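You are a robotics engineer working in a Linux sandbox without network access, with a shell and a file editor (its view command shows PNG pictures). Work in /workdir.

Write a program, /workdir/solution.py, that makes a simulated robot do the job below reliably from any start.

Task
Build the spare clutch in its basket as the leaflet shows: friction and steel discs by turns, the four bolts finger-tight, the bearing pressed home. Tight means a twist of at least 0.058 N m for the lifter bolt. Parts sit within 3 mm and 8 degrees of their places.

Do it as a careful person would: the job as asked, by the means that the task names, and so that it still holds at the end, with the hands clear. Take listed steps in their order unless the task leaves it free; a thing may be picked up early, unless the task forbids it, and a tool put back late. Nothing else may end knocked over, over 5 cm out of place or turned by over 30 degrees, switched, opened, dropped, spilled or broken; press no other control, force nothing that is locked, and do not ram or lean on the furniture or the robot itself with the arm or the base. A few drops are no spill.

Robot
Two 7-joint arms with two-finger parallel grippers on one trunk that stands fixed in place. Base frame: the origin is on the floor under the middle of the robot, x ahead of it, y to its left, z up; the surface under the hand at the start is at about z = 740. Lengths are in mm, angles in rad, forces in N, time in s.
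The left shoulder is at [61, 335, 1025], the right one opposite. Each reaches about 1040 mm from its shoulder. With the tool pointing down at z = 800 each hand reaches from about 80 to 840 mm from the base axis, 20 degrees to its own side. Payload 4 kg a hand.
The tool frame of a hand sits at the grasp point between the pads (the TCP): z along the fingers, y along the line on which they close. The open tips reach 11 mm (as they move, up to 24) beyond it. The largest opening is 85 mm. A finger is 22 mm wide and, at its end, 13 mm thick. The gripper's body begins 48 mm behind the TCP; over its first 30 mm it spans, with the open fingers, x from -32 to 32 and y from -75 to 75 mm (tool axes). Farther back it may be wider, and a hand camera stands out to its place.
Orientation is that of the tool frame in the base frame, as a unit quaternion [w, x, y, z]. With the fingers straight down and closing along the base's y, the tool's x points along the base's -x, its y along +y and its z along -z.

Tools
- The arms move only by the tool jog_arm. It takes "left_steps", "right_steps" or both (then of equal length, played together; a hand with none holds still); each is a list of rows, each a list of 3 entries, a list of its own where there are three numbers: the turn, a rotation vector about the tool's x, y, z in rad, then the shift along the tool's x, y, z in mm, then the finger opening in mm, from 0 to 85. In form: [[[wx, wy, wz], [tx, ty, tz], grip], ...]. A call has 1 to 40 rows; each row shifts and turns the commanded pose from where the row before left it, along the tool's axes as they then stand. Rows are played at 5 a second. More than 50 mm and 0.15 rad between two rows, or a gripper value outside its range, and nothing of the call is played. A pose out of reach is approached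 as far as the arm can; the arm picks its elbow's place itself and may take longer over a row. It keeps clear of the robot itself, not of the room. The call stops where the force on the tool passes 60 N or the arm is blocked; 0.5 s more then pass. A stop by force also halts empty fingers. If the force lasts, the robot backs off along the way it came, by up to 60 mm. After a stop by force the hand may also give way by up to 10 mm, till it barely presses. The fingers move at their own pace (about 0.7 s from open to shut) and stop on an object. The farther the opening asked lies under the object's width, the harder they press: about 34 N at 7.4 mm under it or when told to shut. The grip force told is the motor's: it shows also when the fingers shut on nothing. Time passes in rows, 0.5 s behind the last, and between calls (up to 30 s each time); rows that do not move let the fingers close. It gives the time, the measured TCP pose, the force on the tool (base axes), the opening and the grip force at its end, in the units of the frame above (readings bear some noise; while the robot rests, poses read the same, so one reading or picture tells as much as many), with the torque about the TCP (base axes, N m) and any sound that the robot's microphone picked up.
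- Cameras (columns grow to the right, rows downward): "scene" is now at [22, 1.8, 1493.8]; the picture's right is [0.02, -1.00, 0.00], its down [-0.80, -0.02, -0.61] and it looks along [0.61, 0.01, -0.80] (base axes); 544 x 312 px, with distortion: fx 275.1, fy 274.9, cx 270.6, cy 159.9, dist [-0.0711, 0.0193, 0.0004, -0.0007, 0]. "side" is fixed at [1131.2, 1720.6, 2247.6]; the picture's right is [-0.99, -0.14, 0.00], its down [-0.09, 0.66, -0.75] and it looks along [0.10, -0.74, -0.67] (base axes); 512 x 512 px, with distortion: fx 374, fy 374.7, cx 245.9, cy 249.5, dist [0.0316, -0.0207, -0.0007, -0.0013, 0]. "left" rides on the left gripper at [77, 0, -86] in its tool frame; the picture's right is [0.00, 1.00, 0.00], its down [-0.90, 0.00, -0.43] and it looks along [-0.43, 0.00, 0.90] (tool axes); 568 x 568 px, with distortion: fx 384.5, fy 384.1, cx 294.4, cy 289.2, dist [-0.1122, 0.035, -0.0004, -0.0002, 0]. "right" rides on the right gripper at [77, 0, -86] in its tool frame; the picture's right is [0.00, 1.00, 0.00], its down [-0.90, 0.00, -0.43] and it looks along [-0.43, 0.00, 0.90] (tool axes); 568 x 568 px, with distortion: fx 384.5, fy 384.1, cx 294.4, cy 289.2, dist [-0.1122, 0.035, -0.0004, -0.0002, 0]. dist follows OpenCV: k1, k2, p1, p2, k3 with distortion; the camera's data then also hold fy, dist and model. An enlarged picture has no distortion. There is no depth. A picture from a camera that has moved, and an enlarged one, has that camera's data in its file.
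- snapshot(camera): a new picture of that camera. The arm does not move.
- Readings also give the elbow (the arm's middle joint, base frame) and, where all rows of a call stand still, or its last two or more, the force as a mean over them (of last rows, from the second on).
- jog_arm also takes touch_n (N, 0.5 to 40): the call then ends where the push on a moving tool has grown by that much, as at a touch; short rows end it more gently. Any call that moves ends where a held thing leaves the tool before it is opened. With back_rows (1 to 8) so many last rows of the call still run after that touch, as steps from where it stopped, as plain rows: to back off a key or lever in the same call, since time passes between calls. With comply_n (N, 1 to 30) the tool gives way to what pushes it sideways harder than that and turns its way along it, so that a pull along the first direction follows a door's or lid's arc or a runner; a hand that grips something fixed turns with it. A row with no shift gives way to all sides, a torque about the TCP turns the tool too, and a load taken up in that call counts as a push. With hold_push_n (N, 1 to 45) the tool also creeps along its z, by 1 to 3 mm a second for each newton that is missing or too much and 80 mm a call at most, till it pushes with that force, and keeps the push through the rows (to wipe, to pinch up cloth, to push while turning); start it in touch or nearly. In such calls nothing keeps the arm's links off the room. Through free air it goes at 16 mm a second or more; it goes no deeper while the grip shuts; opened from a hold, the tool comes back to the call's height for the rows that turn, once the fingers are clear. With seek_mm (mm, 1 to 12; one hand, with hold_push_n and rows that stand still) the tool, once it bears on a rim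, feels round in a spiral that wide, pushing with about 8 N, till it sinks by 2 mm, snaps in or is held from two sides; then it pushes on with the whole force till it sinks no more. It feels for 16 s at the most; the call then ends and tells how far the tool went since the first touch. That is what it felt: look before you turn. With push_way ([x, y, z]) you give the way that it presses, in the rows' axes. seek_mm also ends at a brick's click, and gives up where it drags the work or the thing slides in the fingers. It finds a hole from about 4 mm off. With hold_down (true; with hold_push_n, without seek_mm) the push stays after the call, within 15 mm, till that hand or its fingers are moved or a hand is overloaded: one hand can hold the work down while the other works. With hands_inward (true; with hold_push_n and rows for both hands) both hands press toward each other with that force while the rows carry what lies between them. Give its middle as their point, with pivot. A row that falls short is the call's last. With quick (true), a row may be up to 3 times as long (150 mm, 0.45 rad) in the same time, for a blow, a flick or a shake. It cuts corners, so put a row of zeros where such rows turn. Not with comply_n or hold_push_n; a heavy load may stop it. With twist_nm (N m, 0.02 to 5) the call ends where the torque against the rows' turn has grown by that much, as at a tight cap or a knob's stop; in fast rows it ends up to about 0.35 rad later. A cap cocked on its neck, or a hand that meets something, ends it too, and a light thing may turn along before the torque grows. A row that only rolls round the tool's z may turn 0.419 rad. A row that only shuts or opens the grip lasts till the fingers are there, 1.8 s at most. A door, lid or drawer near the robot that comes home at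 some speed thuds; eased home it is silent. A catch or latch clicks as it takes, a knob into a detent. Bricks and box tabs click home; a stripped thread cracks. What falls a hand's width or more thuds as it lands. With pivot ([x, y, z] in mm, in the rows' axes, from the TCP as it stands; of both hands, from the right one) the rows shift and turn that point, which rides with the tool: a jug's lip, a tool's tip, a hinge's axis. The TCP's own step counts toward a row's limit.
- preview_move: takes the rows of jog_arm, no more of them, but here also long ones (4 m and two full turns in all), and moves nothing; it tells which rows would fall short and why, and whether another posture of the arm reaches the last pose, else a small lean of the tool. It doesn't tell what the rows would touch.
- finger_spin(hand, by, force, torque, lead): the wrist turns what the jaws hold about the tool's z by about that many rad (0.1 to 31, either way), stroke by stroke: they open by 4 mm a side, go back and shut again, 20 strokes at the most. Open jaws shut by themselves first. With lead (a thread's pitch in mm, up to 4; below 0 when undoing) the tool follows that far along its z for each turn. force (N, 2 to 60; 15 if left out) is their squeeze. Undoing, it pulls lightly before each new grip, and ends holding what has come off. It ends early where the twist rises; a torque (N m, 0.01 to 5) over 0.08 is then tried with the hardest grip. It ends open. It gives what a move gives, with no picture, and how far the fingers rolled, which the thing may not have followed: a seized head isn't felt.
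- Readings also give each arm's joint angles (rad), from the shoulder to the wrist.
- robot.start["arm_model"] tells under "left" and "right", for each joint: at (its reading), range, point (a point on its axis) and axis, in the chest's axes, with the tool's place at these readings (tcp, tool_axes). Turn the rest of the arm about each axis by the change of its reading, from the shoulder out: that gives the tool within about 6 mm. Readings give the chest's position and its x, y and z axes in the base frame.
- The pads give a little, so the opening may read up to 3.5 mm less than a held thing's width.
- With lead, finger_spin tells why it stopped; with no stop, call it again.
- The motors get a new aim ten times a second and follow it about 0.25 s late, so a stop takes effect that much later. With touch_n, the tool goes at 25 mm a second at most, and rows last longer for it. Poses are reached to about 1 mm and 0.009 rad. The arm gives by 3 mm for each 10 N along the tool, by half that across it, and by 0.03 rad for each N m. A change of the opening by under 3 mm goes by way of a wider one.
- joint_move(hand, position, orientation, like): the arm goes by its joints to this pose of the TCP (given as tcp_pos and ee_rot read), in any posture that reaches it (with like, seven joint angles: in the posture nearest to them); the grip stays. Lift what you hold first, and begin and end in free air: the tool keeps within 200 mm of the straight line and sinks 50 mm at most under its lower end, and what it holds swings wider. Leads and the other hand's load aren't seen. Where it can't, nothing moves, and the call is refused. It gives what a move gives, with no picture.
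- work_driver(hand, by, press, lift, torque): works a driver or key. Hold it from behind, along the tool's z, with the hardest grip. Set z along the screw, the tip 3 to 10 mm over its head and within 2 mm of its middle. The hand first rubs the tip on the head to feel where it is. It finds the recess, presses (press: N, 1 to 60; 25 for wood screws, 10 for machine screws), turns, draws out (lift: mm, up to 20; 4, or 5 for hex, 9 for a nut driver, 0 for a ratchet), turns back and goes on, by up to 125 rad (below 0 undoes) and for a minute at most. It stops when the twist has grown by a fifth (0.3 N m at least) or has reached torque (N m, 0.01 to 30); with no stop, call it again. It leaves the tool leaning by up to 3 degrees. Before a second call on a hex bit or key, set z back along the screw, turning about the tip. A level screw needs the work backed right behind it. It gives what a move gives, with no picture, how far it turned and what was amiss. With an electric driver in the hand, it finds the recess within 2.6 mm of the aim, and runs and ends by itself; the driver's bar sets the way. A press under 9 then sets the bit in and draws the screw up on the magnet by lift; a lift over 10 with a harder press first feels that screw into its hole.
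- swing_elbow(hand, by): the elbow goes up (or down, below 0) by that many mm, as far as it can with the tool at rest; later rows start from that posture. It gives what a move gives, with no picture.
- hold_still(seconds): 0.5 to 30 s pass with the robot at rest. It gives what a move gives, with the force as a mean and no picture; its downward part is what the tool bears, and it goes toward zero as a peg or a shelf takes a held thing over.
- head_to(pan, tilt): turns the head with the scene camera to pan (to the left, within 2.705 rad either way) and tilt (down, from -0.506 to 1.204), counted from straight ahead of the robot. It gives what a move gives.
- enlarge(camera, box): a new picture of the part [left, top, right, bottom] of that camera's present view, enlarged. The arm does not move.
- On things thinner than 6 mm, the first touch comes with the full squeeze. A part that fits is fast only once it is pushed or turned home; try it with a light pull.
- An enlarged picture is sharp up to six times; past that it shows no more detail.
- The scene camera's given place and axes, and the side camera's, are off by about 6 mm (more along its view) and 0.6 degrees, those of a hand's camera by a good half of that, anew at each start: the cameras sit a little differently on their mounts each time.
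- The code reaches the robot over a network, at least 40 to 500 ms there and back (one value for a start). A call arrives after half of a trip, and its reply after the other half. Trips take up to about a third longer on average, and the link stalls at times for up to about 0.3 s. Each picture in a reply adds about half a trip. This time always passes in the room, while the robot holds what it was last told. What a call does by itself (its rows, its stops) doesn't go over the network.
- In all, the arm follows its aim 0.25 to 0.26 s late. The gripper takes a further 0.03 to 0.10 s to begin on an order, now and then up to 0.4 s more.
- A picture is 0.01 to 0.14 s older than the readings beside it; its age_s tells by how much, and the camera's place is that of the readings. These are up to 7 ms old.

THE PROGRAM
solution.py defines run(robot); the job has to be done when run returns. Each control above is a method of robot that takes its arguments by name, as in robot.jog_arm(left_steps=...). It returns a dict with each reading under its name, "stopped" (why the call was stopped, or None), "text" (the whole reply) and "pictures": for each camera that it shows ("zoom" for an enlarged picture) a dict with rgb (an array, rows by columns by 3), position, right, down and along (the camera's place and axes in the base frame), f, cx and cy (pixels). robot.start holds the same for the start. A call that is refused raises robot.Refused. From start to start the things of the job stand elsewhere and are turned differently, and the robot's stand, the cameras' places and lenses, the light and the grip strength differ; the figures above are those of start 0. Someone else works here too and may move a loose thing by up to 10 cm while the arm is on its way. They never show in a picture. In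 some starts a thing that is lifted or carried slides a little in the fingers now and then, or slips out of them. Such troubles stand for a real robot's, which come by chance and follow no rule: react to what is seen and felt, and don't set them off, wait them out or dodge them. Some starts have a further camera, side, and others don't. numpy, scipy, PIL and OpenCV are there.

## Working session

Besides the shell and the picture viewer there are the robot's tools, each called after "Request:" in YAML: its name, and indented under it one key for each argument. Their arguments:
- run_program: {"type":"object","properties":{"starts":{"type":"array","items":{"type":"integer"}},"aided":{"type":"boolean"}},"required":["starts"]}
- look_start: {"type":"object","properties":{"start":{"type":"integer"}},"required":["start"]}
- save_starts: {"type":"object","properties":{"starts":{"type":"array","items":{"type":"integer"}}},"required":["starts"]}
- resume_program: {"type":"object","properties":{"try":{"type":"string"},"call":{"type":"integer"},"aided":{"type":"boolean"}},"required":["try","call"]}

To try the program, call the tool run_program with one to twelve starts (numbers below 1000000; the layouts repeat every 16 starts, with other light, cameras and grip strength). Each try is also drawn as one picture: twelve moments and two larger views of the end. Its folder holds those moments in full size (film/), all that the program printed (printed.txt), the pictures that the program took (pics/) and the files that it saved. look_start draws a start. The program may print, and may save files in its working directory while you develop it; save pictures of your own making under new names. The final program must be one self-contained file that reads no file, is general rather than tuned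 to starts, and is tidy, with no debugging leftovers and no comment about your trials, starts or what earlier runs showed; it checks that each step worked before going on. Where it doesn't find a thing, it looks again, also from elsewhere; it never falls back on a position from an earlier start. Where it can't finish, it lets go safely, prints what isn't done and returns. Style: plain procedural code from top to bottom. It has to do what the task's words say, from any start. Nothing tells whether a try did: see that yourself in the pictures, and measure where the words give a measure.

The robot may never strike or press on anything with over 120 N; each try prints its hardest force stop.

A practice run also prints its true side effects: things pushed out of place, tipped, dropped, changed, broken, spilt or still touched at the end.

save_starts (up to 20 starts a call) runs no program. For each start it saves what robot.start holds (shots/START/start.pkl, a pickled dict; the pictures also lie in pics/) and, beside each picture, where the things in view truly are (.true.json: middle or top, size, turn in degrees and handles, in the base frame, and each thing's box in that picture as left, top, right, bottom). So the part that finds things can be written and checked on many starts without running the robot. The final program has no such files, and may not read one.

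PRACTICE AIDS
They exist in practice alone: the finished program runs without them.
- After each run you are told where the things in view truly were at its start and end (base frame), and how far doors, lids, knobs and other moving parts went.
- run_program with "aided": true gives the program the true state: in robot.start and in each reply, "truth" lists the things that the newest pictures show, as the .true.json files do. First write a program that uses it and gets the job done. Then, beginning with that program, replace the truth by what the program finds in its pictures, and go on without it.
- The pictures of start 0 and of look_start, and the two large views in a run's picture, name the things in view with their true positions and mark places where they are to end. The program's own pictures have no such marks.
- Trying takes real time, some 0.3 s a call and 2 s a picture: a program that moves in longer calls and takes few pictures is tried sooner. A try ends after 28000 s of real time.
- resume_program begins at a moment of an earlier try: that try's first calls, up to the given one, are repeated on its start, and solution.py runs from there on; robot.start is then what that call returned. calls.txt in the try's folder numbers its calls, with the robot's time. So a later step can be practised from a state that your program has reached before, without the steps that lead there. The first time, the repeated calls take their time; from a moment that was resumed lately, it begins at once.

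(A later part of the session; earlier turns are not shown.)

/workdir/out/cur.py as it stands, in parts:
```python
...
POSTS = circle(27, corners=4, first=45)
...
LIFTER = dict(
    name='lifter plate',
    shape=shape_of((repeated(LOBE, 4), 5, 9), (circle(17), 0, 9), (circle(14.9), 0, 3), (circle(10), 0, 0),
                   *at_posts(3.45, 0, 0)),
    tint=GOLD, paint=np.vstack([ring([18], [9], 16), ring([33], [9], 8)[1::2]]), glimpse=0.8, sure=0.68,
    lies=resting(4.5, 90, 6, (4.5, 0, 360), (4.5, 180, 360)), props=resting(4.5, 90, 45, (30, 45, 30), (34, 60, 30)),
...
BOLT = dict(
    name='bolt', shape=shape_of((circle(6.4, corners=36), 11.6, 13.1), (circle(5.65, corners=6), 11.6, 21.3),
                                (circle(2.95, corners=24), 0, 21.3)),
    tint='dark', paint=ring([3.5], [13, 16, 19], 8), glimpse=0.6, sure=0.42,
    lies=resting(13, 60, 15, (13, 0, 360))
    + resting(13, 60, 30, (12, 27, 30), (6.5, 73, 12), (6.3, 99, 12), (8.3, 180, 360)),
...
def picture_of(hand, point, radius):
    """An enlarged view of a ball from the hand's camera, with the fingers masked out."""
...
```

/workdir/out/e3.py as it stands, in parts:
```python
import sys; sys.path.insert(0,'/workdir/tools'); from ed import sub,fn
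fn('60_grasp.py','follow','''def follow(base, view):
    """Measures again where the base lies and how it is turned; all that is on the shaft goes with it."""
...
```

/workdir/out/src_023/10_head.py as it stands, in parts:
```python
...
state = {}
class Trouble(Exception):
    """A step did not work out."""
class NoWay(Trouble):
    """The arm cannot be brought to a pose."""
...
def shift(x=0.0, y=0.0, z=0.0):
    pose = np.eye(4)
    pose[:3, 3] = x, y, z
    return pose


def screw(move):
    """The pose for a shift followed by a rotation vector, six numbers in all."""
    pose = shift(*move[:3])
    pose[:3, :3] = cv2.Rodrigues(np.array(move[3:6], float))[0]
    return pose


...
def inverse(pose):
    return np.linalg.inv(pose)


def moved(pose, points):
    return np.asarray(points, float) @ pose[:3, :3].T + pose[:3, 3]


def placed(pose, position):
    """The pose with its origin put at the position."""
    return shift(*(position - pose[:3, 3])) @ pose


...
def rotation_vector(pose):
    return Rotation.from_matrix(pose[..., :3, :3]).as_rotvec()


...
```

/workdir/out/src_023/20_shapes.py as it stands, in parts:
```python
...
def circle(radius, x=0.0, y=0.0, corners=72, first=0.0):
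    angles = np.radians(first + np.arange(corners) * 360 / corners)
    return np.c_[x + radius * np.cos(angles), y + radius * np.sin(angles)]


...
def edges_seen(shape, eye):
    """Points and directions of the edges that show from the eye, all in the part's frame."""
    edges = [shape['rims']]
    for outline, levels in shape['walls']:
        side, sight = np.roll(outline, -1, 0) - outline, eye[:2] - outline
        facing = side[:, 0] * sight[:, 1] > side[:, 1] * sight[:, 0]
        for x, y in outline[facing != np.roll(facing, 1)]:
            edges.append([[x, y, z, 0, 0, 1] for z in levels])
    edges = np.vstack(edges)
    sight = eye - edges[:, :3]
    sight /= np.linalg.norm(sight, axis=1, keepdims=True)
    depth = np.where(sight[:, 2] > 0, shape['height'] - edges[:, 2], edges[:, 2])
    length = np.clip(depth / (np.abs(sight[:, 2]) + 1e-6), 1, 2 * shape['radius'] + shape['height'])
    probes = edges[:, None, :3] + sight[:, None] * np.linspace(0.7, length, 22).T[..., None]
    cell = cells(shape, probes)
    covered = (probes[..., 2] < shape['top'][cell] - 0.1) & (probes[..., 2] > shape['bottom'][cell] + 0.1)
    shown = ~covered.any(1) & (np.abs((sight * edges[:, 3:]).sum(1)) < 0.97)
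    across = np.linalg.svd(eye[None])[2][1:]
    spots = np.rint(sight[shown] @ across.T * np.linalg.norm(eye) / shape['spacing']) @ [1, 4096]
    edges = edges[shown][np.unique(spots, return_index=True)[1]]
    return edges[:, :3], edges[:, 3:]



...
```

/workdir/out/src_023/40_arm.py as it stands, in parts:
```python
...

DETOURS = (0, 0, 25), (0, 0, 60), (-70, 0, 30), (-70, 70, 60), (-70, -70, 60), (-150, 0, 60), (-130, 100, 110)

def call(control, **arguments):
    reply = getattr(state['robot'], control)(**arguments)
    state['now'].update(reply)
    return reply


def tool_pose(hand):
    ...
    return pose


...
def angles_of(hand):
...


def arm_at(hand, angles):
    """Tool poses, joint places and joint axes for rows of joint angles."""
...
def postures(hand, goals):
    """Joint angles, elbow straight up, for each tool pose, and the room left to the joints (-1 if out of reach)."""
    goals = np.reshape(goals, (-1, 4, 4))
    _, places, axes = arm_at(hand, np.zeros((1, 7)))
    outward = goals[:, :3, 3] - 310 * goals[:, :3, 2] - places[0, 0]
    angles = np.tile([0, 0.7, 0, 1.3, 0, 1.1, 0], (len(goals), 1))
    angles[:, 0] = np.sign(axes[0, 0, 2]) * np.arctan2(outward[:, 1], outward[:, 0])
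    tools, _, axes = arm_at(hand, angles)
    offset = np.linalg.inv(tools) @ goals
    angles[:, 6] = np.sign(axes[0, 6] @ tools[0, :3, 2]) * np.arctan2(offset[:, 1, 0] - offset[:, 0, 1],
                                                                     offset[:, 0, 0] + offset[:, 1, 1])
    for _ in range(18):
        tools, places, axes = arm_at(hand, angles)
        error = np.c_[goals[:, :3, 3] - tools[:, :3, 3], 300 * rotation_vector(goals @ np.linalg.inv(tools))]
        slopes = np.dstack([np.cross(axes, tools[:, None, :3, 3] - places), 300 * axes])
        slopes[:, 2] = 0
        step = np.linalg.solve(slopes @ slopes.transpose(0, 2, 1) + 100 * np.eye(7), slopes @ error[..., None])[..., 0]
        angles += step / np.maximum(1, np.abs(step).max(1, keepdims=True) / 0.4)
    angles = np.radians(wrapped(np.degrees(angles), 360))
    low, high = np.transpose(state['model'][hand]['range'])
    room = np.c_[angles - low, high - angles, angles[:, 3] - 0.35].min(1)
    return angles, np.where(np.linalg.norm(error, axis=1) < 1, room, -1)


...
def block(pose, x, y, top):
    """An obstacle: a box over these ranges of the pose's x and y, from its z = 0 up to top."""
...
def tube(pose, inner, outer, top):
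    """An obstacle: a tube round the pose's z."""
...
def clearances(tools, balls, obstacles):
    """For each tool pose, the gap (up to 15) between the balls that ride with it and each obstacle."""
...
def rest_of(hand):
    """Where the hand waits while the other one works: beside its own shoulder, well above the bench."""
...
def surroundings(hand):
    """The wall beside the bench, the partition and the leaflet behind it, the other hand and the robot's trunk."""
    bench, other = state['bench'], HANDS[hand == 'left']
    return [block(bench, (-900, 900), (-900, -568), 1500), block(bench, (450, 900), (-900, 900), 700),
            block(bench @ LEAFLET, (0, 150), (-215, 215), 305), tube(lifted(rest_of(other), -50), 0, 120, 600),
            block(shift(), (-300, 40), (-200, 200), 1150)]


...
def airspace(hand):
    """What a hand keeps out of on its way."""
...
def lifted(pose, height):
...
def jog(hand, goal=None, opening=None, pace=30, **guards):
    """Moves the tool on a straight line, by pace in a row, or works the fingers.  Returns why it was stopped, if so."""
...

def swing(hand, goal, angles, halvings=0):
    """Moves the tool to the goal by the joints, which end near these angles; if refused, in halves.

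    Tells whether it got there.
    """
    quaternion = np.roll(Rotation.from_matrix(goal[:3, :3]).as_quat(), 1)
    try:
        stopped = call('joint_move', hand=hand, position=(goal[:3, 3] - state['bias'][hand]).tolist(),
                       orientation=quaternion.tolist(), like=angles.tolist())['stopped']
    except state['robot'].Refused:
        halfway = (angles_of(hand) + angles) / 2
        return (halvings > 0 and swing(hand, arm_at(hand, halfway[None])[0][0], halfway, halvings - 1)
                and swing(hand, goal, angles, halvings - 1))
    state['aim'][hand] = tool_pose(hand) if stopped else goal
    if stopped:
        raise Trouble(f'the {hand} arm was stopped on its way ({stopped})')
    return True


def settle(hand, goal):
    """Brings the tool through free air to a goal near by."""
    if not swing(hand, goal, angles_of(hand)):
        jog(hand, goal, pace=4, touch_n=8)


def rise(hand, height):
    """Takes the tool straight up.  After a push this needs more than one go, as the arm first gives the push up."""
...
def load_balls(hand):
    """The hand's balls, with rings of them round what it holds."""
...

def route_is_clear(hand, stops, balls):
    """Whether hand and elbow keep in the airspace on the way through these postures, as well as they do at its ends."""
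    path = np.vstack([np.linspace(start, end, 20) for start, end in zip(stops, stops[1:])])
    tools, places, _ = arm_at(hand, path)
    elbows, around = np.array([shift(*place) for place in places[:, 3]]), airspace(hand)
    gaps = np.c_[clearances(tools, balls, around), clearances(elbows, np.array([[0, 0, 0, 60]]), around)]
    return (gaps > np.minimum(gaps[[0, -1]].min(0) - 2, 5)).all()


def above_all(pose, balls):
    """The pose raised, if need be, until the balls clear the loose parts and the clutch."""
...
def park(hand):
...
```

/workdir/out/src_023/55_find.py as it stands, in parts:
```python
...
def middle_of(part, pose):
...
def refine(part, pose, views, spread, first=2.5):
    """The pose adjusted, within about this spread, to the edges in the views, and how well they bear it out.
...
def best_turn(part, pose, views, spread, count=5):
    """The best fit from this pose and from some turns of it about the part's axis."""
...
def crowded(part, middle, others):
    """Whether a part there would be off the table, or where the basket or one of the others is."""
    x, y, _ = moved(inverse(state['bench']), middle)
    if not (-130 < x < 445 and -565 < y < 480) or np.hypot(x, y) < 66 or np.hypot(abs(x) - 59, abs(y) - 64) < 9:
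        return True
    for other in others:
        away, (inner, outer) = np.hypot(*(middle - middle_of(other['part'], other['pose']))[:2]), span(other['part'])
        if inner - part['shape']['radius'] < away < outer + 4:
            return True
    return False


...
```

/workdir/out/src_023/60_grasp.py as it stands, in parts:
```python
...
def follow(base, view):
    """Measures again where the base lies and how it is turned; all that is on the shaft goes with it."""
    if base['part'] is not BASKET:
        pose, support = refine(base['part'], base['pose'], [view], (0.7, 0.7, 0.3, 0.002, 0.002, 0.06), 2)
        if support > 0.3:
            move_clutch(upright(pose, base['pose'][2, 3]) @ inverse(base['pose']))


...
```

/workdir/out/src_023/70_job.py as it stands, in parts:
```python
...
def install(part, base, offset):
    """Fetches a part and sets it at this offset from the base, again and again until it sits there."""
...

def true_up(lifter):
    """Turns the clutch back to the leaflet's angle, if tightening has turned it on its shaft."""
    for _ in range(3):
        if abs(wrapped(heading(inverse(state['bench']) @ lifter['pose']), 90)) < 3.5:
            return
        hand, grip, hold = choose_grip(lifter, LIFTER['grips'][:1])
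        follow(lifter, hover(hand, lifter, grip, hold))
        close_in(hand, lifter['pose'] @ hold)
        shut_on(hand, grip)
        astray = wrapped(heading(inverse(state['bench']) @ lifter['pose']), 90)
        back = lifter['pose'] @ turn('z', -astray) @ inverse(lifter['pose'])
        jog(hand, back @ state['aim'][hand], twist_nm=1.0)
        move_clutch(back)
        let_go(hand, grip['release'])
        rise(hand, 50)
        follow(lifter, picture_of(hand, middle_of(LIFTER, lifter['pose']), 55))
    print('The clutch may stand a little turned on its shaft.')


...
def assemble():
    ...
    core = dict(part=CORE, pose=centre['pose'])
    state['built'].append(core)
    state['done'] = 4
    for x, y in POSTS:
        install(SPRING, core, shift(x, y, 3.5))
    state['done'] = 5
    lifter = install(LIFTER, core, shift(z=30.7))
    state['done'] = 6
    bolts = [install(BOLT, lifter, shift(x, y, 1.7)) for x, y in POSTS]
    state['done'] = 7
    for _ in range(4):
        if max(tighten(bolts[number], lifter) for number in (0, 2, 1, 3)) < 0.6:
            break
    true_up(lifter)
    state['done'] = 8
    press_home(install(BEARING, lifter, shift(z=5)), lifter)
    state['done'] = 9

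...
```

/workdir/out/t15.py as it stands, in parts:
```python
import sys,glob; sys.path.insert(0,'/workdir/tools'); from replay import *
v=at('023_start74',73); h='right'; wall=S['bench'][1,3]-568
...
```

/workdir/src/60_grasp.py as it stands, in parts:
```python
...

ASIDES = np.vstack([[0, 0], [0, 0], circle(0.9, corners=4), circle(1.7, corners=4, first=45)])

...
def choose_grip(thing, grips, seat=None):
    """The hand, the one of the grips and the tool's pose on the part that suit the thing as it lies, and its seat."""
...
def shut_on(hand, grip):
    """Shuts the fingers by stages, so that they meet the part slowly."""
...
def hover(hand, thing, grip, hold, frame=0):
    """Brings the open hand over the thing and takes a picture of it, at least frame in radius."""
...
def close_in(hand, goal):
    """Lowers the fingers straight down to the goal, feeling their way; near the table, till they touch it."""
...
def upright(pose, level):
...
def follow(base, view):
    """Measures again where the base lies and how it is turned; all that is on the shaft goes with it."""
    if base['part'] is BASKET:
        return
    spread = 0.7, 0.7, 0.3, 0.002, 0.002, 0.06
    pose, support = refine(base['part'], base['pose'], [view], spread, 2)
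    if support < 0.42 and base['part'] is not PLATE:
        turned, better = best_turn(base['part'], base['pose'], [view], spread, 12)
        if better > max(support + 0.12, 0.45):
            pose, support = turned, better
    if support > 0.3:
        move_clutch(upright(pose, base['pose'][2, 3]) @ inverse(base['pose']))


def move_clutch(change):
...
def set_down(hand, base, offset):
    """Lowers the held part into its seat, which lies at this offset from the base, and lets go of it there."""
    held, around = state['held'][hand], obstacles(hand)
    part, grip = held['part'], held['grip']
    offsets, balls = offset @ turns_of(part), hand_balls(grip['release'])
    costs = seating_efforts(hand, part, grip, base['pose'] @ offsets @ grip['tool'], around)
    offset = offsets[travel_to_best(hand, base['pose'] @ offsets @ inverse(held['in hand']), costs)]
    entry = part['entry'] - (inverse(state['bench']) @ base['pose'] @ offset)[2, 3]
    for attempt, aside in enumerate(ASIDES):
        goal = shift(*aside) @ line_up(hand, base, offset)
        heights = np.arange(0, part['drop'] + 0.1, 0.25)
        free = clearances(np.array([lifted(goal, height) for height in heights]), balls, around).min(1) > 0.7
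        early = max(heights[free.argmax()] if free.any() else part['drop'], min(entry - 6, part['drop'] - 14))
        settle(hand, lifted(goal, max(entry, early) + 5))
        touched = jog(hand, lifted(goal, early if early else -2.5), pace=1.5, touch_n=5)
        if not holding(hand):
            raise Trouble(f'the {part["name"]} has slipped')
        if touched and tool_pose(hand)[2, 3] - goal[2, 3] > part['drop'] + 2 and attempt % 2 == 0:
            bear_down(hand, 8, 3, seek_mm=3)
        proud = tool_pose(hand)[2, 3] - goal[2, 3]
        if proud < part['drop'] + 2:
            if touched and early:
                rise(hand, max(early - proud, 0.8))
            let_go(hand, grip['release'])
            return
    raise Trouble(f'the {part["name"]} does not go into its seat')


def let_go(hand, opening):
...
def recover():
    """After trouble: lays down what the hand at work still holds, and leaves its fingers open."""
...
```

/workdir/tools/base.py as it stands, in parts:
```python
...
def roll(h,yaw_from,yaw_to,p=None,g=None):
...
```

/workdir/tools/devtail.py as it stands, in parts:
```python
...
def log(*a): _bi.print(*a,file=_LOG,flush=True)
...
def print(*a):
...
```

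```bash
cd /workdir; cat out/pr.py; for r in runs/019_* runs/022_* runs/023_*; do awk -v r=$r '/^== call/{k=$NF} /EXTRA/ && /seek|felt|spiral|sank|sunk/ {print r,k,substr($0,1,330)}' $r/log.txt; done | head -60
```

```text
import re,glob,sys
import numpy as np
res={}
for f in sorted(glob.glob('/workdir/runs/0[12][0-9]_start*/log.txt')):
    run=f.split('/')[-2]
    if int(run[:3])<18 or run.endswith('start64'): continue
    L=open(f).read().split('\n'); cur=None
    for i,l in enumerate(L):
        if l.startswith('== call'): cur=l.split()[-1]
        if 'line_up ->' in l and cur==sys.argv[1]:
            g=np.array(re.search(r'\((\S+) (\S+) (\S+)',l).groups(),float); seq=[]; end='retry'
            for j in range(i+1,min(i+60,len(L))):
                x=L[j]
                if 'line_up' in x or 'TROUBLE' in x: break
                if ' jog ' in x and end=='retry':
                    w=re.search(r' w[\d.]+/(\d+)',x); p=np.array(re.search(r'\((\S+) (\S+) (\S+)',x).groups(),float)
                    if int(w[1])<5: end='let go'
                    else: seq.append((round(p[2]-g[2],1),round(np.hypot(*(p-g)[:2]),1),'seek' if 'EXTRA' in L[j+1] else 'T' if 'STOP' in x else ''))
                if 'seated ->' in x: end='NOT SEATED' if 'None' in x else 'seated'; break
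            res.setdefault(end,[]).append((run[4:],seq[:3]))
for k,v in res.items():
    print(k,len(v))
    if k=='seated': print(np.sort([s[-1][0] for _,s in v if s])); print([x for x in v if len(x[1])>1])
    else: print(v)
runs/019_start33 CENTRE     EXTRA {'left_mean force': [-0.03, -0.06, -0.03], 'right_mean force': [0.54, 0.94, 3.85], "right joints allow a turn about the tool's z of": [2.793, -4.014], 'the right tool went since the first touch': [-0.7, -0.5, -33.9], 'stopped in row 3 (right hand)': 'it sank and bears again, or is held from two sides; the commanded pos
runs/019_start34 BOLT     EXTRA {'left_mean force': [-0.07, 0.01, -0.02], 'right_mean force': [-0.74, -0.12, 7.15], "right joints allow a turn about the tool's z of": [2.967, -2.443], 'the right tool went since the first touch': [2.6, -2.6, -9.1], 'stopped in row 3 (right hand)': 'it sank and bears again, or is held from two sides; the commanded pose
runs/019_start40 BOLT     EXTRA {'left_mean force': [0.13, -0.02, 0.1], 'right_mean force': [-0.39, -0.04, 6.83], "right joints allow a turn about the tool's z of": [3.491, -2.443], 'the right tool went since the first touch': [3.8, -1.6, -7.6], 'stopped in row 3 (right hand)': 'it sank and bears again, or is held from two sides; the commanded pose i
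runs/019_start41 BOLT     EXTRA {'left_mean force': [-0.09, 0.63, 6.85], 'right_mean force': [0.02, 0.04, 0.15], "left joints allow a turn about the tool's z of": [5.411, -2.793], 'the left tool went since the first touch': [-2.2, -2.6, -7.0], 'stopped in row 3 (left hand)': 'it sank and bears again, or is held from two sides; the commanded pose is n
runs/019_start42 BOLT     EXTRA {'left_mean force': [-0.03, -0.04, 0.02], 'right_mean force': [0.01, -0.27, 6.32], "right joints allow a turn about the tool's z of": [2.967, -3.142], 'the right tool went since the first touch': [0.0, 0.2, -6.4], 'stopped in row 3 (right hand)': 'it sank and bears again, or is held from two sides; the commanded pose i
runs/022_start52 CENTRE     EXTRA {'left_mean force': [-0.06, -0.01, 0.04], 'right_mean force': [-0.95, 2.15, 5.76], "right joints allow a turn about the tool's z of": [2.967, -4.189], 'the right tool went since the first touch': [0.5, 0.5, -0.5], 'stopped in row 3 (right hand)': 'it sank and bears again, or is held from two sides; the commanded pose i
runs/022_start56 CENTRE     EXTRA {'left_mean force': [-0.04, 0.03, -0.04], 'right_mean force': [0.26, -2.02, 4.94], "right joints allow a turn about the tool's z of": [4.538, -2.269], 'the right tool went since the first touch': [-0.5, -0.6, -0.5], 'stopped in row 3 (right hand)': 'it sank and bears again, or is held from two sides; the commanded pose
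runs/022_start59 SPRING     EXTRA {'left_mean force': [-0.01, -0.09, 0.02], 'right_mean force': [-0.58, -2.03, 5.42], "right joints allow a turn about the tool's z of": [5.061, -2.443], 'the right tool went since the first touch': [-1.8, -0.1, -0.1], 'stopped in row 3 (right hand)': 'it sank and bears again, or is held from two sides; the commanded pos
runs/022_start59 BOLT     EXTRA {'left_mean force': [-0.03, -0.12, 0.06], 'right_mean force': [-0.8, -0.88, 6.7], "right joints allow a turn about the tool's z of": [3.142, -4.189], 'the right tool went since the first touch': [-2.1, -4.7, -6.3], 'stopped in row 3 (right hand)': 'it sank and bears again, or is held from two sides; the commanded pose 
runs/022_start60 CENTRE     EXTRA {'left_mean force': [-0.16, 0.06, 0.02], 'right_mean force': [-1.87, -1.06, 3.0], "right joints allow a turn about the tool's z of": [4.712, -2.618], 'the right tool went since the first touch': [-0.1, -0.4, -12.9], 'stopped in row 3 (right hand)': 'it sank and bears again, or is held from two sides; the commanded pose
runs/022_start62 SPRING     EXTRA {'left_mean force': [-0.01, 0.04, -0.04], 'right_mean force': [-0.74, -0.84, 5.97], "right joints allow a turn about the tool's z of": [2.269, -5.061], 'the right tool went since the first touch': [-1.6, -1.9, -0.1], 'stopped in row 3 (right hand)': 'it sank and bears again, or is held from two sides; the commanded pos
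runs/023_start64 CENTRE     EXTRA {'left_mean force': [0.03, -0.03, 0.07], 'right_mean force': [-0.72, -0.52, 5.69], "right joints allow a turn about the tool's z of": [1.396, -5.934], 'the right tool went since the first touch': [-1.2, -0.2, -0.8], 'stopped in row 3 (right hand)': 'it sank and bears again, or is held from two sides; the commanded pose
runs/023_start64 BOLT     EXTRA {'left_mean force': [0.08, -0.09, 0.0], 'right_mean force': [-0.47, -0.55, 7.43], "right joints allow a turn about the tool's z of": [5.236, -0.873], 'the right tool went since the first touch': [-0.7, -1.7, -6.7], 'stopped in row 3 (right hand)': 'it sank and bears again, or is held from two sides; the commanded pose 
runs/023_start64 BOLT     EXTRA {'left_mean force': [0.07, 0.01, -0.02], 'right_mean force': [0.08, -1.3, 7.54], "right joints allow a turn about the tool's z of": [5.411, -1.92], 'the right tool went since the first touch': [-4.3, -4.3, -0.7], 'stopped in row 3 (right hand)': 'it sank and bears again, or is held from two sides; the commanded pose is
runs/023_start67 SPRING     EXTRA {'left_mean force': [0.06, 0.08, 0.07], 'right_mean force': [-1.02, -1.41, 5.7], "right joints allow a turn about the tool's z of": [3.491, -3.84], 'the right tool went since the first touch': [-1.0, -2.6, -0.2], 'stopped in row 3 (right hand)': 'it sank and bears again, or is held from two sides; the commanded pose is
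runs/023_start72 CENTRE     EXTRA {'left_mean force': [0.05, -0.19, -0.03], 'right_mean force': [-1.03, -1.12, 3.59], "right joints allow a turn about the tool's z of": [2.793, -4.189], 'the right tool went since the first touch': [-1.0, -0.5, -20.5], 'stopped in row 3 (right hand)': 'it sank and bears again, or is held from two sides; the commanded po
runs/023_start74 SPRING     EXTRA {'left_mean force': [0.05, -0.04, -0.02], 'right_mean force': [0.56, -0.46, 6.7], "right joints allow a turn about the tool's z of": [2.967, -4.712], 'the right tool went since the first touch': [-4.9, -0.4, -19.9], 'stopped in row 3 (right hand)': 'it sank and bears again, or is held from two sides; the commanded pose
runs/023_start74 BOLT     EXTRA {'left_mean force': [-0.05, -0.03, -0.01], 'right_mean force': [-0.21, -0.78, 6.89], "right joints allow a turn about the tool's z of": [4.712, -2.443], 'the right tool went since the first touch': [2.3, -3.7, -5.6], 'stopped in row 3 (right hand)': 'it sank and bears again, or is held from two sides; the commanded pos
runs/023_start78 BOLT     EXTRA {'left_mean force': [0.06, -0.03, 0.06], 'right_mean force': [-0.66, -0.27, 6.85], "right joints allow a turn about the tool's z of": [3.84, -3.665], 'the right tool went since the first touch': [-0.8, -3.8, -5.7], 'stopped in row 3 (right hand)': 'it sank and bears again, or is held from two sides; the commanded pose 
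runs/023_start78 BOLT     EXTRA {'left_mean force': [-0.09, 0.0, -0.15], 'right_mean force': [-0.94, -0.26, 6.51], "right joints allow a turn about the tool's z of": [5.411, -1.745], 'the right tool went since the first touch': [-0.2, -3.3, -6.8], 'stopped in row 3 (right hand)': 'it sank and bears again, or is held from two sides; the commanded pose
```

```bash
cd /workdir; for r in 019_start34 019_start40 019_start41 019_start42 022_start59 023_start74 023_start78; do echo "=== $r"; python - $r <<'E'
import sys,re
L=open('/workdir/runs/%s/log.txt'%sys.argv[1]).read().split('\n'); k=''
for i,l in enumerate(L):
    if l.startswith('== call'): k=l.split()[-1]
    if k=='BOLT' and 'EXTRA' in l and 'since the first touch' in l:
        for x in L[i-8:i+9]:
            if 'EXTRA' in x or 'likeness' in x or ' pic v' in x: continue
            print(re.sub(r'STOP.*','STOP',x.strip())[:210])
        print()
E
done
```

```text
=== 019_start34
check_hold (414.4 90.5 852.7 h-1.5 l0.2)
check_hold -> (414.9 89.9 851.4 h-1.5 l0.4) [ 0.5 -0.3  1.4  0.1 -0.2 -0.1]0.63 [ 0.4 -0.2  1.4  0.2 -0.2 -0.3]0.62 [ 0.4 -0.2  1.4  0.2 -0.4 -0.3]0.61 T[[ 0.8 -1.1] z[852.0, 874.0] y-120.0 t1]
refine -> LIFTER (433.4 70.9 814.8 h-1.7 l0.1) from (433.2 70.8 814.9 h-1.6 l0.0) 0.75 T[[-1.6 -0.1] z[816.0, 824.0] y89.0 t0]
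line_up -> (395.5 102.8 847.0 h-32 l47.8)
612 1462 jm r (395.8 102.8 859.5 h-32 l47.8) w11.7/20 F[ 0 -1  0] e[ 0.4 -0.  -0.1]
613 1465 jog r (395.5 102.9 853.8 h-32 l47.8) w11.7/21 F[ 0 -1  2] STOP
614 1474 jog r (398.1 100.6 844.5 h-34 l48.6) w11.3/20 F[-1  0  0] STOP
615 1475 jog r (398.1 100.6 844.5 h-34 l48.6) w18.6/0 F[0 0 0]
616 1476 jog r (397.9 100.5 872.9 h-34 l48.5) w18.1/0 F[0 1 0]
617 1478 jm r (327.8 101.0 902.6 h-34 l48.6) w18.1/0 F[0 0 1] e[-0.3  0.4  0.1]
618 1480 jm r (431.4 74.6 920.5 h-45 l9.9) w18.1/0 F[0 0 1] e[ 0.5  0.1 -0.1]
refine -> LIFTER (434.3 70.4 814.9 h-0.1 l0.0) from (433.4 70.9 814.9 h-1.7 l0.0) 0.73 T[[-1.7  0.4] z[816.0, 824.0] y90.0 t0]
best_turn -> BOLT (415.0 89.7 816.3 h11.2 l1.2) 0.72 T[[-1.   0.5] z[817.0, 839.0] y-114.0 t0]
seated -> BOLT (415.0 89.7 816.3 h11.2 l1.2) seat (415.2 89.5 816.6 h-0.1 l0.0) in=True T[[-1.   0.5] z[817.0, 839.0] y-114.0 t0]

=== 019_start40
check_hold (615.6 51.5 852.6 h-15.4 l0.1)
check_hold -> (620.1 50.9 854.0 h-15.5 l3.1) [-0.3  0.1  0.3 -0.   0.1  0.3]0.55 [-0.2  0.1  0.2 -0.   0.1  0.2]0.54 [-2.3  0.1  2.7 -0.2 -2.8  1.1]0.68 T[[ 2.5 -0.2] z[853.0, 875.0] y109.0 t3]
refine -> LIFTER (634.2 70.6 814.5 h0.1 l0.0) from (634.5 70.5 815.1 h-0.5 l0.0) 0.81 T[[-0.8  0.6] z[816.0, 824.0] y-91.0 t0]
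line_up -> (594.4 57.0 847.8 h-14 l70.2)
770 2048 jm r (594.2 57.1 860.1 h-14 l70.5) w10.5/21 F[ 0 -1  0] e[-0.2  0.1 -0.2]
771 2051 jog r (595.0 57.1 855.7 h-14 l70.8) w10.5/20 F[0 0 1] STOP
772 2058 jog r (598.1 55.4 848.1 h-14 l71.1) w10.1/20 F[0 0 0] STOP
773 2059 jog r (598.0 55.3 847.9 h-14 l71.1) w18.0/0 F[ 0  0 -1]
774 2060 jog r (598.1 55.7 871.8 h-14 l71.1) w18.0/0 F[0 0 0]
775 2065 jm r (634.7 39.3 920.9 h-30 l10.0) w18.0/0 F[0 0 1] e[-0.1 -0.8  0.2]
refine -> LIFTER (634.4 70.0 815.1 h1.0 l0.0) from (634.2 70.6 815.1 h0.1 l0.0) 0.74 T[[-0.6  1. ] z[816.0, 824.0] y-89.0 t0]
best_turn -> BOLT (615.7 51.2 816.5 h-11.4 l0.9) 0.68 T[[-0.2  1.2] z[817.0, 839.0] y106.0 t0]
seated -> BOLT (615.7 51.2 816.5 h-11.4 l0.9) seat (615.6 50.6 816.8 h1.0 l0.0) in=True T[[-0.2  1.2] z[817.0, 839.0] y106.0 t0]
RESULT BOLT ok 102 s

=== 019_start41
check_hold (417.0 88.7 852.6 h-59.6 l0.2)
check_hold -> (417.6 88.4 852.6 h-58.9 l0.4) [-0.1  0.8  0.1 -0.2  0.2 -0.9]0.64 [ 0.   0.3  0.1 -0.1  0.  -0.1]0.58 [ 0.   0.3  0.1 -0.1 -0.  -0.3]0.58 T[[ 0.7 -2.6] z[853.0, 875.0] y67.0 t1]
refine -> LIFTER (436.8 70.3 814.9 h0.1 l0.0) from (436.5 70.1 815.0 h0.2 l0.0) 0.69 T[[0.8 0.3] z[816.0, 824.0] y-90.0 t0]
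line_up -> (424.8 111.9 846.2 h-111 l47.7)
482 1040 jm l (424.9 112.2 858.7 h-111 l47.5) w10.4/27 F[0 0 0] e[ 0.1  0.3 -0.1]
483 1042 jog l (424.9 111.9 853.0 h-111 l47.6) w10.1/27 F[0 1 2] STOP
484 1047 jog l (422.9 109.1 845.6 h-111 l48.0) w10.1/27 F[0 1 1] STOP
485 1048 jog l (422.9 109.0 845.6 h-111 l48.0) w17.9/0 F[ 1  0 -1]
486 1049 jog l (422.6 109.5 873.0 h-111 l47.9) w17.9/0 F[0 0 0]
487 1052 jm l (402.1 73.4 920.4 h-135 l10.2) w17.9/0 F[ 1  1 -1] e[ 0.5  0.1 -0.4]
refine -> LIFTER (436.3 69.4 815.1 h0.5 l0.0) from (436.8 70.3 815.0 h0.1 l0.0) 0.41 T[[1.3 0.4] z[816.0, 824.0] y-90.0 t0]
best_turn -> BOLT (416.1 87.9 817.0 h11.6 l0.2) 0.69 T[[ 0.1 -1.1] z[817.0, 839.0] y67.0 t0]
seated -> BOLT (416.1 87.9 817.0 h11.6 l0.2) seat (417.1 88.4 816.7 h0.5 l0.0) in=True T[[ 0.1 -1.1] z[817.0, 839.0] y67.0 t0]
RESULT BOLT ok 107 s

=== 019_start42
check_hold (352.7 52.4 853.1 h120.4 l0.2)
check_hold -> (351.2 53.2 852.2 h120.2 l1.2) [ 0.5  0.7  1.4 -0.2  0.1  1.4]0.59 [ 0.5  0.7  1.4 -0.2  0.2  1.3]0.57 [ 0.6  0.6  1.4 -0.2  0.2  1.6]0.57 T[[-1.6  1.2] z[852.0, 874.0] y55.0 t3]
refine -> LIFTER (333.8 70.6 814.4 h0.3 l0.1) from (333.5 71.0 814.9 h0.4 l0.0) 0.81 T[[-1.2 -0.4] z[816.0, 824.0] y-180.0 t0]
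line_up -> (359.1 31.4 849.2 h107 l73.1)
861 2093 jm r (358.8 31.1 862.2 h106 l73.3) w10.4/22 F[0 0 0] e[-0.4 -0.3  0.5]
862 2096 jog r (359.3 31.8 853.9 h106 l73.4) w10.4/21 F[0 0 1] STOP
863 2100 jog r (359.1 32.7 847.0 h107 l74.4) w9.8/21 F[1 0 0] STOP
864 2101 jog r (359.1 32.7 847.0 h107 l74.4) w18.0/0 F[ 0 -1  0]
865 2103 jog r (359.2 32.3 878.9 h107 l74.4) w18.0/0 F[-1  0  0]
866 2108 jm r (333.1 63.0 920.4 h150 l10.3) w18.0/0 F[-1  1  0] e[-0.2  0.1 -0.2]
refine -> LIFTER (334.4 69.6 814.8 h0.9 l0.0) from (333.8 70.6 814.9 h0.3 l0.0) 0.65 T[[-1.6 -0.4] z[816.0, 824.0] y-179.0 t0]
best_turn -> BOLT (353.8 51.4 816.3 h-11.8 l0.7) 0.69 T[[-1.2  0.3] z[816.0, 838.0] y48.0 t0]
seated -> BOLT (353.8 51.4 816.3 h-11.8 l0.7) seat (353.8 50.8 816.6 h0.9 l0.0) in=True T[[-1.2  0.3] z[816.0, 838.0] y48.0 t0]
RESULT BOLT ok 202 s

=== 022_start59
check_hold (466.2 89.1 853.5 h-165.3 l0.0)
check_hold -> (464.7 87.8 851.9 h-165.9 l2.5) [-0.1  0.1  0.3  0.1 -0.3 -0. ]0.47 [-0.3  0.6 -0.2 -0.6 -0.6 -0. ]0.52 [-1.3  0.4  1.7 -1.7 -1.8  0.6]0.65 T[[-1.   0.2] z[853.0, 875.0] y134.0 t2]
refine -> LIFTER (485.0 69.6 815.4 h-0.6 l0.0) from (485.1 69.7 815.5 h-0.5 l0.0) 0.67 T[[0.  0.6] z[816.0, 824.0] y-90.0 t0]
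line_up -> (467.2 88.9 856.6 h-165 l2.5)
347 828 jm r (467.7 88.6 869.3 h-165 l2.6) w10.0/36 F[0 0 0] e[ 0.4 -0.2  0.1] DQ0.13
348 831 jog r (467.9 89.1 861.9 h-165 l2.5) w10.0/36 F[-1 -1  1] STOP
349 836 jog r (465.9 84.9 855.5 h-165 l2.5) w10.0/36 F[-1 -1  0] STOP
350 837 jog r (466.0 85.0 855.4 h-165 l2.5) w18.0/0 F[ 0  0 -1]
351 839 jog r (465.9 84.9 874.7 h-165 l2.5) w18.0/0 F[0 0 0]
352 841 jm r (444.2 94.2 921.6 h165 l10.1) w18.0/0 F[-1  0 -1] e[-0.  -0.5  0.4]
refine -> LIFTER (485.2 70.4 815.4 h0.5 l0.0) from (485.0 69.6 815.5 h-0.6 l0.0) 0.71 T[[0.2 0.4] z[816.0, 824.0] y-89.0 t0]
best_turn -> BOLT (465.8 88.8 816.6 h13.1 l1.0) 0.65 T[[-0.3  0.7] z[817.0, 839.0] y135.0 t0]
seated -> BOLT (465.8 88.8 816.6 h13.1 l1.0) seat (465.9 89.3 817.2 h0.5 l0.0) in=True T[[-0.3  0.7] z[817.0, 839.0] y135.0 t0]
== call 353 t841 cpu116 install BOLT

=== 023_start74
check_hold (353.1 89.1 840.2 h-46.8 l0.3)
check_hold -> (353.5 88.7 839.4 h-46.7 l1.2) [ 0.1  0.1  0.8  0.1 -1.3 -0.1]0.74 [ 0.1  0.   0.4 -0.2 -0.7 -0.1]0.59 [ 0.   0.1  0.4  0.2 -0.7 -0.1]0.60 T[[-0.7  0.9] z[840.0, 862.0] y-48.0 t1]
refine -> LIFTER (333.0 71.3 814.1 h-1.7 l0.0) from (333.2 70.3 814.6 h-1.8 l0.0) 0.78 T[[-2.   1.3] z[814.0, 823.0] y178.0 t0]
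line_up -> (349.5 93.0 855.6 h-47 l10.7)
248 661 jm r (349.8 93.0 868.4 h-47 l10.6) w10.1/30 F[0 0 0] e[0.3 0.  0.2]
249 664 jog r (349.0 93.6 861.1 h-47 l10.6) w10.1/30 F[0 0 1] STOP
250 669 jog r (351.3 90.4 855.5 h-47 l11.0) w10.1/30 F[0 0 0] STOP
251 670 jog r (351.3 90.3 855.5 h-47 l11.0) w18.1/0 F[0 0 0]
252 671 jog r (352.5 90.5 859.0 h-47 l11.0) w18.1/0 F[ 0 -1  0]
253 673 jm r (368.8 73.8 920.7 h-45 l9.9) w18.1/0 F[0 0 1] e[0.1 0.1 0.4]
refine -> LIFTER (333.0 70.1 814.4 h-4.9 l0.0) from (333.0 71.3 814.6 h-1.7 l0.0) 0.74 T[[-2.   1.1] z[814.0, 823.0] y175.0 t0]
best_turn -> BOLT (354.2 87.5 816.2 h17.8 l0.8) 0.69 T[[-1.7  0.4] z[817.0, 839.0] y-47.0 t0]
seated -> BOLT (354.2 87.5 816.2 h17.8 l0.8) seat (353.6 87.5 816.3 h-4.9 l0.0) in=True T[[-1.7  0.4] z[817.0, 839.0] y-47.0 t0]
RESULT BOLT ok 98 s

=== 023_start78
check_hold (513.5 3.8 852.2 h-137.9 l0.2)
check_hold -> (513.4 3.1 852.2 h-138.1 l1.6) [-0.2  0.3  0.1 -0.6 -1.3  0.2]0.74 [-0.2  0.3 -0.3 -0.5 -0.6  0. ]0.52 [-0.3  0.3 -0.3 -0.6 -0.2  0. ]0.52 T[[-1.4  0.4] z[853.0, 874.0] y-18.0 t1]
refine -> LIFTER (534.7 21.5 815.1 h-2.8 l0.0) from (534.0 21.5 815.4 h-2.9 l0.0) 0.74 T[[-0.3  0.5] z[814.0, 823.0] y87.0 t0]
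line_up -> (514.4 3.3 855.3 h-138 l1.4)
299 693 jm r (514.4 3.4 867.6 h-138 l1.5) w10.0/31 F[0 1 0] e[-0.1  0.1 -0.3]
300 695 jog r (514.3 4.4 861.4 h-138 l1.5) w10.0/30 F[0 0 1] STOP
301 700 jog r (513.5 0.5 855.5 h-138 l1.6) w10.0/31 F[1 0 0] STOP
302 701 jog r (513.5 0.5 855.3 h-138 l1.6) w17.9/0 F[1 0 0]
303 702 jog r (513.9 -0.6 875.7 h-138 l1.6) w17.9/0 F[0 0 0]
304 704 jm r (503.2 -16.7 920.6 h-120 l10.1) w17.9/0 F[0 0 0] e[-0.2 -0.5 -0.5]
refine -> LIFTER (534.3 20.2 815.3 h-1.5 l0.0) from (534.7 21.5 815.4 h-2.8 l0.0) 0.64 T[[-0.7  1.2] z[814.0, 823.0] y89.0 t0]
best_turn -> BOLT (513.9 1.2 817.2 h-14.1 l1.1) 0.67 T[[-0.9  0.2] z[817.0, 839.0] y-18.0 t0]
seated -> BOLT (513.9 1.2 817.2 h-14.1 l1.1) seat (514.7 1.6 817.1 h-1.5 l0.0) in=True T[[-0.9  0.2] z[817.0, 839.0] y-18.0 t0]
RESULT BOLT ok 46 s

check_hold (552.7 0.2 853.5 h-46.8 l0.1)
check_hold -> (554.0 -0.2 851.9 h-47.0 l2.0) [-0.1  0.2  0.3  0.1  0.5  0. ]0.57 [ 0.1 -0.2  0.2  0.   0.4 -0.1]0.49 [-0.7  0.4  1.5 -1.  -1.5  0.2]0.71 T[[-0.3 -0.1] z[853.0, 874.0] y73.0 t1]
refine -> LIFTER (534.1 20.3 815.2 h-1.5 l0.0) from (534.3 20.2 815.4 h-1.5 l0.0) 0.63 T[[-0.9  1.3] z[814.0, 823.0] y89.0 t0]
line_up -> (553.0 0.5 857.1 h-46 l1.8)
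320 737 jm r (552.3 0.3 869.6 h-46 l1.8) w10.0/31 F[0 0 0] e[-0.7 -0.2 -0.1]
321 740 jog r (553.2 1.3 861.9 h-46 l1.7) w10.0/31 F[ 0 -1  1] STOP
322 744 jog r (552.7 -2.3 855.2 h-46 l1.9) w10.0/31 F[0 0 0] STOP
323 745 jog r (552.7 -2.3 855.2 h-46 l1.9) w17.9/0 F[1 0 0]
324 746 jog r (552.3 -3.1 875.7 h-46 l1.8) w17.9/0 F[ 0 -1  0]
325 748 jm r (568.3 -15.4 920.8 h-45 l9.8) w17.9/0 F[0 0 0] e[-0.4 -0.1 -0.3]
refine -> LIFTER (534.4 20.3 815.4 h-4.8 l0.0) from (534.1 20.3 815.4 h-1.5 l0.0) 0.35 T[[-0.6  0.3] z[814.0, 823.0] y82.0 t0]
best_turn -> BOLT (551.1 -1.1 816.6 h10.3 l0.9) 0.73 T[[-1.   1.1] z[816.0, 838.0] y74.0 t0]
seated -> BOLT (551.1 -1.1 816.6 h10.3 l0.9) seat (551.8 -0.4 817.1 h-4.8 l0.0) in=True T[[-1.   1.1] z[816.0, 838.0] y74.0 t0]
RESULT BOLT ok 44 s
```

```bash
cd /workdir; mkdir -p out/src_024a; cp src/*.py out/src_024a/; cd src; cat > /tmp/e1.py <<'E'
import sys; sys.path.insert(0,'/workdir/tools'); from ed import *
sub('60_grasp.py',
("ASIDES = np.vstack([[0, 0], [0, 0], circle(0.9, corners=4), circle(1.7, corners=4, first=45)])",
 "ASIDES = np.vstack([[0, 0], [0, 0], circle(1.3, corners=6)[[0, 3, 1, 4, 2, 5]], circle(2.6, corners=9)])"),
("""    spread = 0.7, 0.7, 0.3, 0.002, 0.002, 0.06
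    pose, support = refine(base['part'], base['pose'], [view], spread, 2)
""","""    pose, support = refine(base['part'], base['pose'], [view], (0.7, 0.7, 0.3, 0.002, 0.002, 0.06), 2)
"""),
("best_turn(base['part'], base['pose'], [view], spread, 12)","best_turn(base['part'], base['pose'], [view], (3, 3, 0.3, 0.002, 0.002, 0.1), 12)"),
('''    """Lowers the held part into its seat, which lies at this offset from the base, and lets go of it there."""
''','''    """Lowers the held part into its seat, which lies at this offset from the base, and lets go of it there.

    A part that catches feels for its way or comes down again a little aside.  A bolt does only the latter,
    as it would drag the loose lifter plate off the springs.
    """
'''),
("""        if touched and tool_pose(hand)[2, 3] - goal[2, 3] > part['drop'] + 2 and attempt % 2 == 0:
""","""        caught = touched and tool_pose(hand)[2, 3] - goal[2, 3] > part['drop'] + 2
        if caught and part is not BOLT and attempt % 2 == 0:
"""))
sub('40_arm.py',
("tube(lifted(rest_of(other), -50), 0, 120, 600)","tube(lifted(rest_of(other), -230), 0, 120, 800)"),
("""    return angles, np.where(np.linalg.norm(error, axis=1) < 1, room, -1)
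""","""    off_wall = moved(inverse(state['bench']), places[:, 3])[:, 1] > WALL + ELBOW + 5
    return angles, np.where((np.linalg.norm(error, axis=1) < 1) & off_wall, room, -1)
"""),
("block(bench, (-900, 900), (-900, -568), 1500)","block(bench, (-900, 900), (-900, WALL), 1500)"),
("DETOURS = (0","FRONT, WALL, ELBOW = -130, -568, 85\nDETOURS = (0"))
fn('40_arm.py','swing','''
def swing(hand, goal, angles, halvings=0):
    """Moves the tool to the goal by the joints, which end near these angles; in halves if it swings wide or is refused.

    Tells whether it got there.
    """
    def in_halves():
        return swing(hand, middle, halfway, halvings - 1) and swing(hand, goal, angles, halvings - 1)

    halfway = (angles_of(hand) + angles) / 2
    middle = arm_at(hand, halfway[None])[0][0]
    if halvings and np.linalg.norm((middle - (tool_pose(hand) + goal) / 2)[:3, 3]) > 120:
        return in_halves()
    quaternion = np.roll(Rotation.from_matrix(goal[:3, :3]).as_quat(), 1)
    try:
        stopped = call('joint_move', hand=hand, position=(goal[:3, 3] - state['bias'][hand]).tolist(),
                       orientation=quaternion.tolist(), like=angles.tolist())['stopped']
    except state['robot'].Refused:
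        return halvings > 0 and in_halves()
    state['aim'][hand] = tool_pose(hand) if stopped else goal
    if stopped:
        raise Trouble(f'the {hand} arm was stopped on its way ({stopped})')
    return True
''')
fn('40_arm.py','route_is_clear','''
def route_is_clear(hand, stops, balls, inboard):
    """Whether hand and elbow keep in the airspace on the way through these postures, as well as they do at its ends.

    With inboard, the fingers must also keep over the table.
    """
    path = np.vstack([np.linspace(start, end, 20) for start, end in zip(stops, stops[1:])])
    tools, places, _ = arm_at(hand, path)
    depths = moved(inverse(state['bench']), tools[:, :3, 3])[:, 0] - FRONT
    if inboard and depths.min() < min(depths[[0, -1]].min() - 10, 50):
        return False
    elbows, around = np.array([shift(*place) for place in places[:, 3]]), airspace(hand)
    gaps = np.c_[clearances(tools, balls, around), clearances(elbows, np.array([[0, 0, 0, ELBOW]]), around)]
    return (gaps > np.minimum(gaps[[0, -1]].min(0) - 2, 5)).all()
''')
fn('40_arm.py','travel','''
def clear_routes(hand, start, end, balls):
    """The clear routes from start to end as lists of (tool pose, joint angles), the shortest first.

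    For a hand that carries something, those that keep over the table come before all others.
    """
    turning, middle = rotation_vector(inverse(start) @ end), (start[:3, 3] + end[:3, 3]) / 2
    stations = [start, *(placed(start @ screw([0, 0, 0, *turning * share]), middle) for share in (0, 0.5, 1)), end]
    poses = np.array([end] + [shift(*away) @ station for station in stations for away in DETOURS])
    lengths = np.r_[0, np.tile(np.linalg.norm(DETOURS, axis=1), len(stations))]
    angles, room = postures(hand, poses)
    vias = 1 + np.flatnonzero(room[1:] > 0.05)
    routes = [[0]] + [[via, 0] for via in vias]
    routes += [[one, other, 0] for one in vias for other in vias if one <= len(poses) // 2 < other]
    routes = sorted(routes, key=lambda route: lengths[route].sum() + 30 * len(route)) if room[0] > 0.01 else []
    for inboard in (True, False) if hand in state['held'] else (False,):
        for route in routes:
            if route_is_clear(hand, [angles_of(hand), *angles[route]], balls, inboard):
                yield zip(poses[route], angles[route])


def travel(hand, goal):
    """Takes the tool up out of the parts, and across by a clear route to the goal, or to just above it."""
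    if state['active'] != hand:
        park(state['active'])
        state['active'] = hand
    balls = load_balls(hand)
    start, end = above_all(state['aim'][hand], balls), above_all(goal, balls)
    if not np.allclose(start, state['aim'][hand]):
        rise(hand, start[2, 3] - state['aim'][hand][2, 3])
    if np.allclose(start, end):
        return
    for route in islice(clear_routes(hand, start, end, balls), 3):
        if all(swing(hand, pose, angles, 3) for pose, angles in route):
            return
    state['barred'][hand].append(goal)
    raise NoWay(f'there is no clear way for the {hand} arm')
''')
sub('10_head.py',("import re\n","import re\nfrom itertools import islice\n"))
fn('70_job.py','true_up','''
def true_up(lifter, wanted):
    """Shifts and turns the lifter plate back to where it is wanted, if it has been pushed from there."""
    holes = np.c_[POSTS, np.zeros(4)]
    for _ in range(3):
        if np.linalg.norm(moved(wanted, holes) - moved(lifter['pose'], holes), axis=1).max() < 2.8:
            return
        try:
            hand, grip, hold = choose_grip(lifter, LIFTER['grips'][:1])
            follow(lifter, hover(hand, lifter, grip, hold))
            close_in(hand, lifter['pose'] @ hold)
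            shut_on(hand, grip)
            held = inverse(state['aim'][hand]) @ lifter['pose']
            jog(hand, wanted @ inverse(held), pace=1.5, touch_n=15, twist_nm=1.0)
            move_clutch(upright(state['aim'][hand] @ held, wanted[2, 3]) @ inverse(lifter['pose']))
            let_go(hand, grip['release'])
            rise(hand, 50)
            follow(lifter, picture_of(hand, middle_of(LIFTER, lifter['pose']), 55))
        except Trouble as trouble:
            print(f'Trying again: {trouble}.')
            recover()
''')
sub('70_job.py',("""    bolts = [install(BOLT, lifter, shift(x, y, 1.7)) for x, y in POSTS]
""","""    over_posts, bolts = lifter['pose'], []
    for x, y in POSTS:
        true_up(lifter, over_posts)
        bolts.append(install(BOLT, lifter, shift(x, y, 1.7)))
"""),
("    true_up(lifter)\n","    true_up(lifter, placed(state['bench'], lifter['pose'][:3, 3]))\n"))
sub('55_find.py',("if not (-130 < x < 445 and -565 < y < 480)","if not (FRONT < x < 445 and WALL < y < 480)"))
sub('20_shapes.py',("edges[:, 3:]\n\n\n\ndef","edges[:, 3:]\n\n\ndef"))
E
python /tmp/e1.py; cd ..; tools/build.sh; awk 'length>120{print FILENAME": "FNR": "length}' src/*.py; for f in src/*.py; do echo $f; head -c 60 $f | cat -A | head -3 | cut -c1-30; tail -c 30 $f | cat -A; done 2>&1 | head -70
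```

```text
src/30_vision.py: 46: 121
src/30_vision.py: 53: 121
src/30_vision.py: 56: 123
src/30_vision.py: 100: 129
src/30_vision.py: 103: 122
src/50_look.py: 42: 121
src/50_look.py: 70: 125
src/55_find.py: 190: 121
src/55_find.py: 229: 122
src/60_grasp.py: 45: 122
src/10_head.py
"""Builds the spare clutch in 
3]))$
$
$
DOWN = turn('y', 180)$
$
src/20_shapes.py
$
# ----------------------------
  return shape['sights'][way]$
src/25_parts.py
$
$
# ----------------------------
LIFTER, SPRING, BEARING, BOLT$
src/30_vision.py
$
# ----------------------------
key=lambda match: -match[0])$
$
src/40_arm.py
$
# ----------------------------
(1), np.inf)$
    return costs$
src/50_look.py
$
# ----------------------------
 state['mount'][hand] = mount$
src/55_find.py
$
$
# ----------------------------
[kind] if other is not thing]$
src/60_grasp.py
$
$
# ----------------------------
et_go(hand, state['release'])$
src/70_job.py
$
$
# ----------------------------
ot back at rest: {trouble}.')$
```

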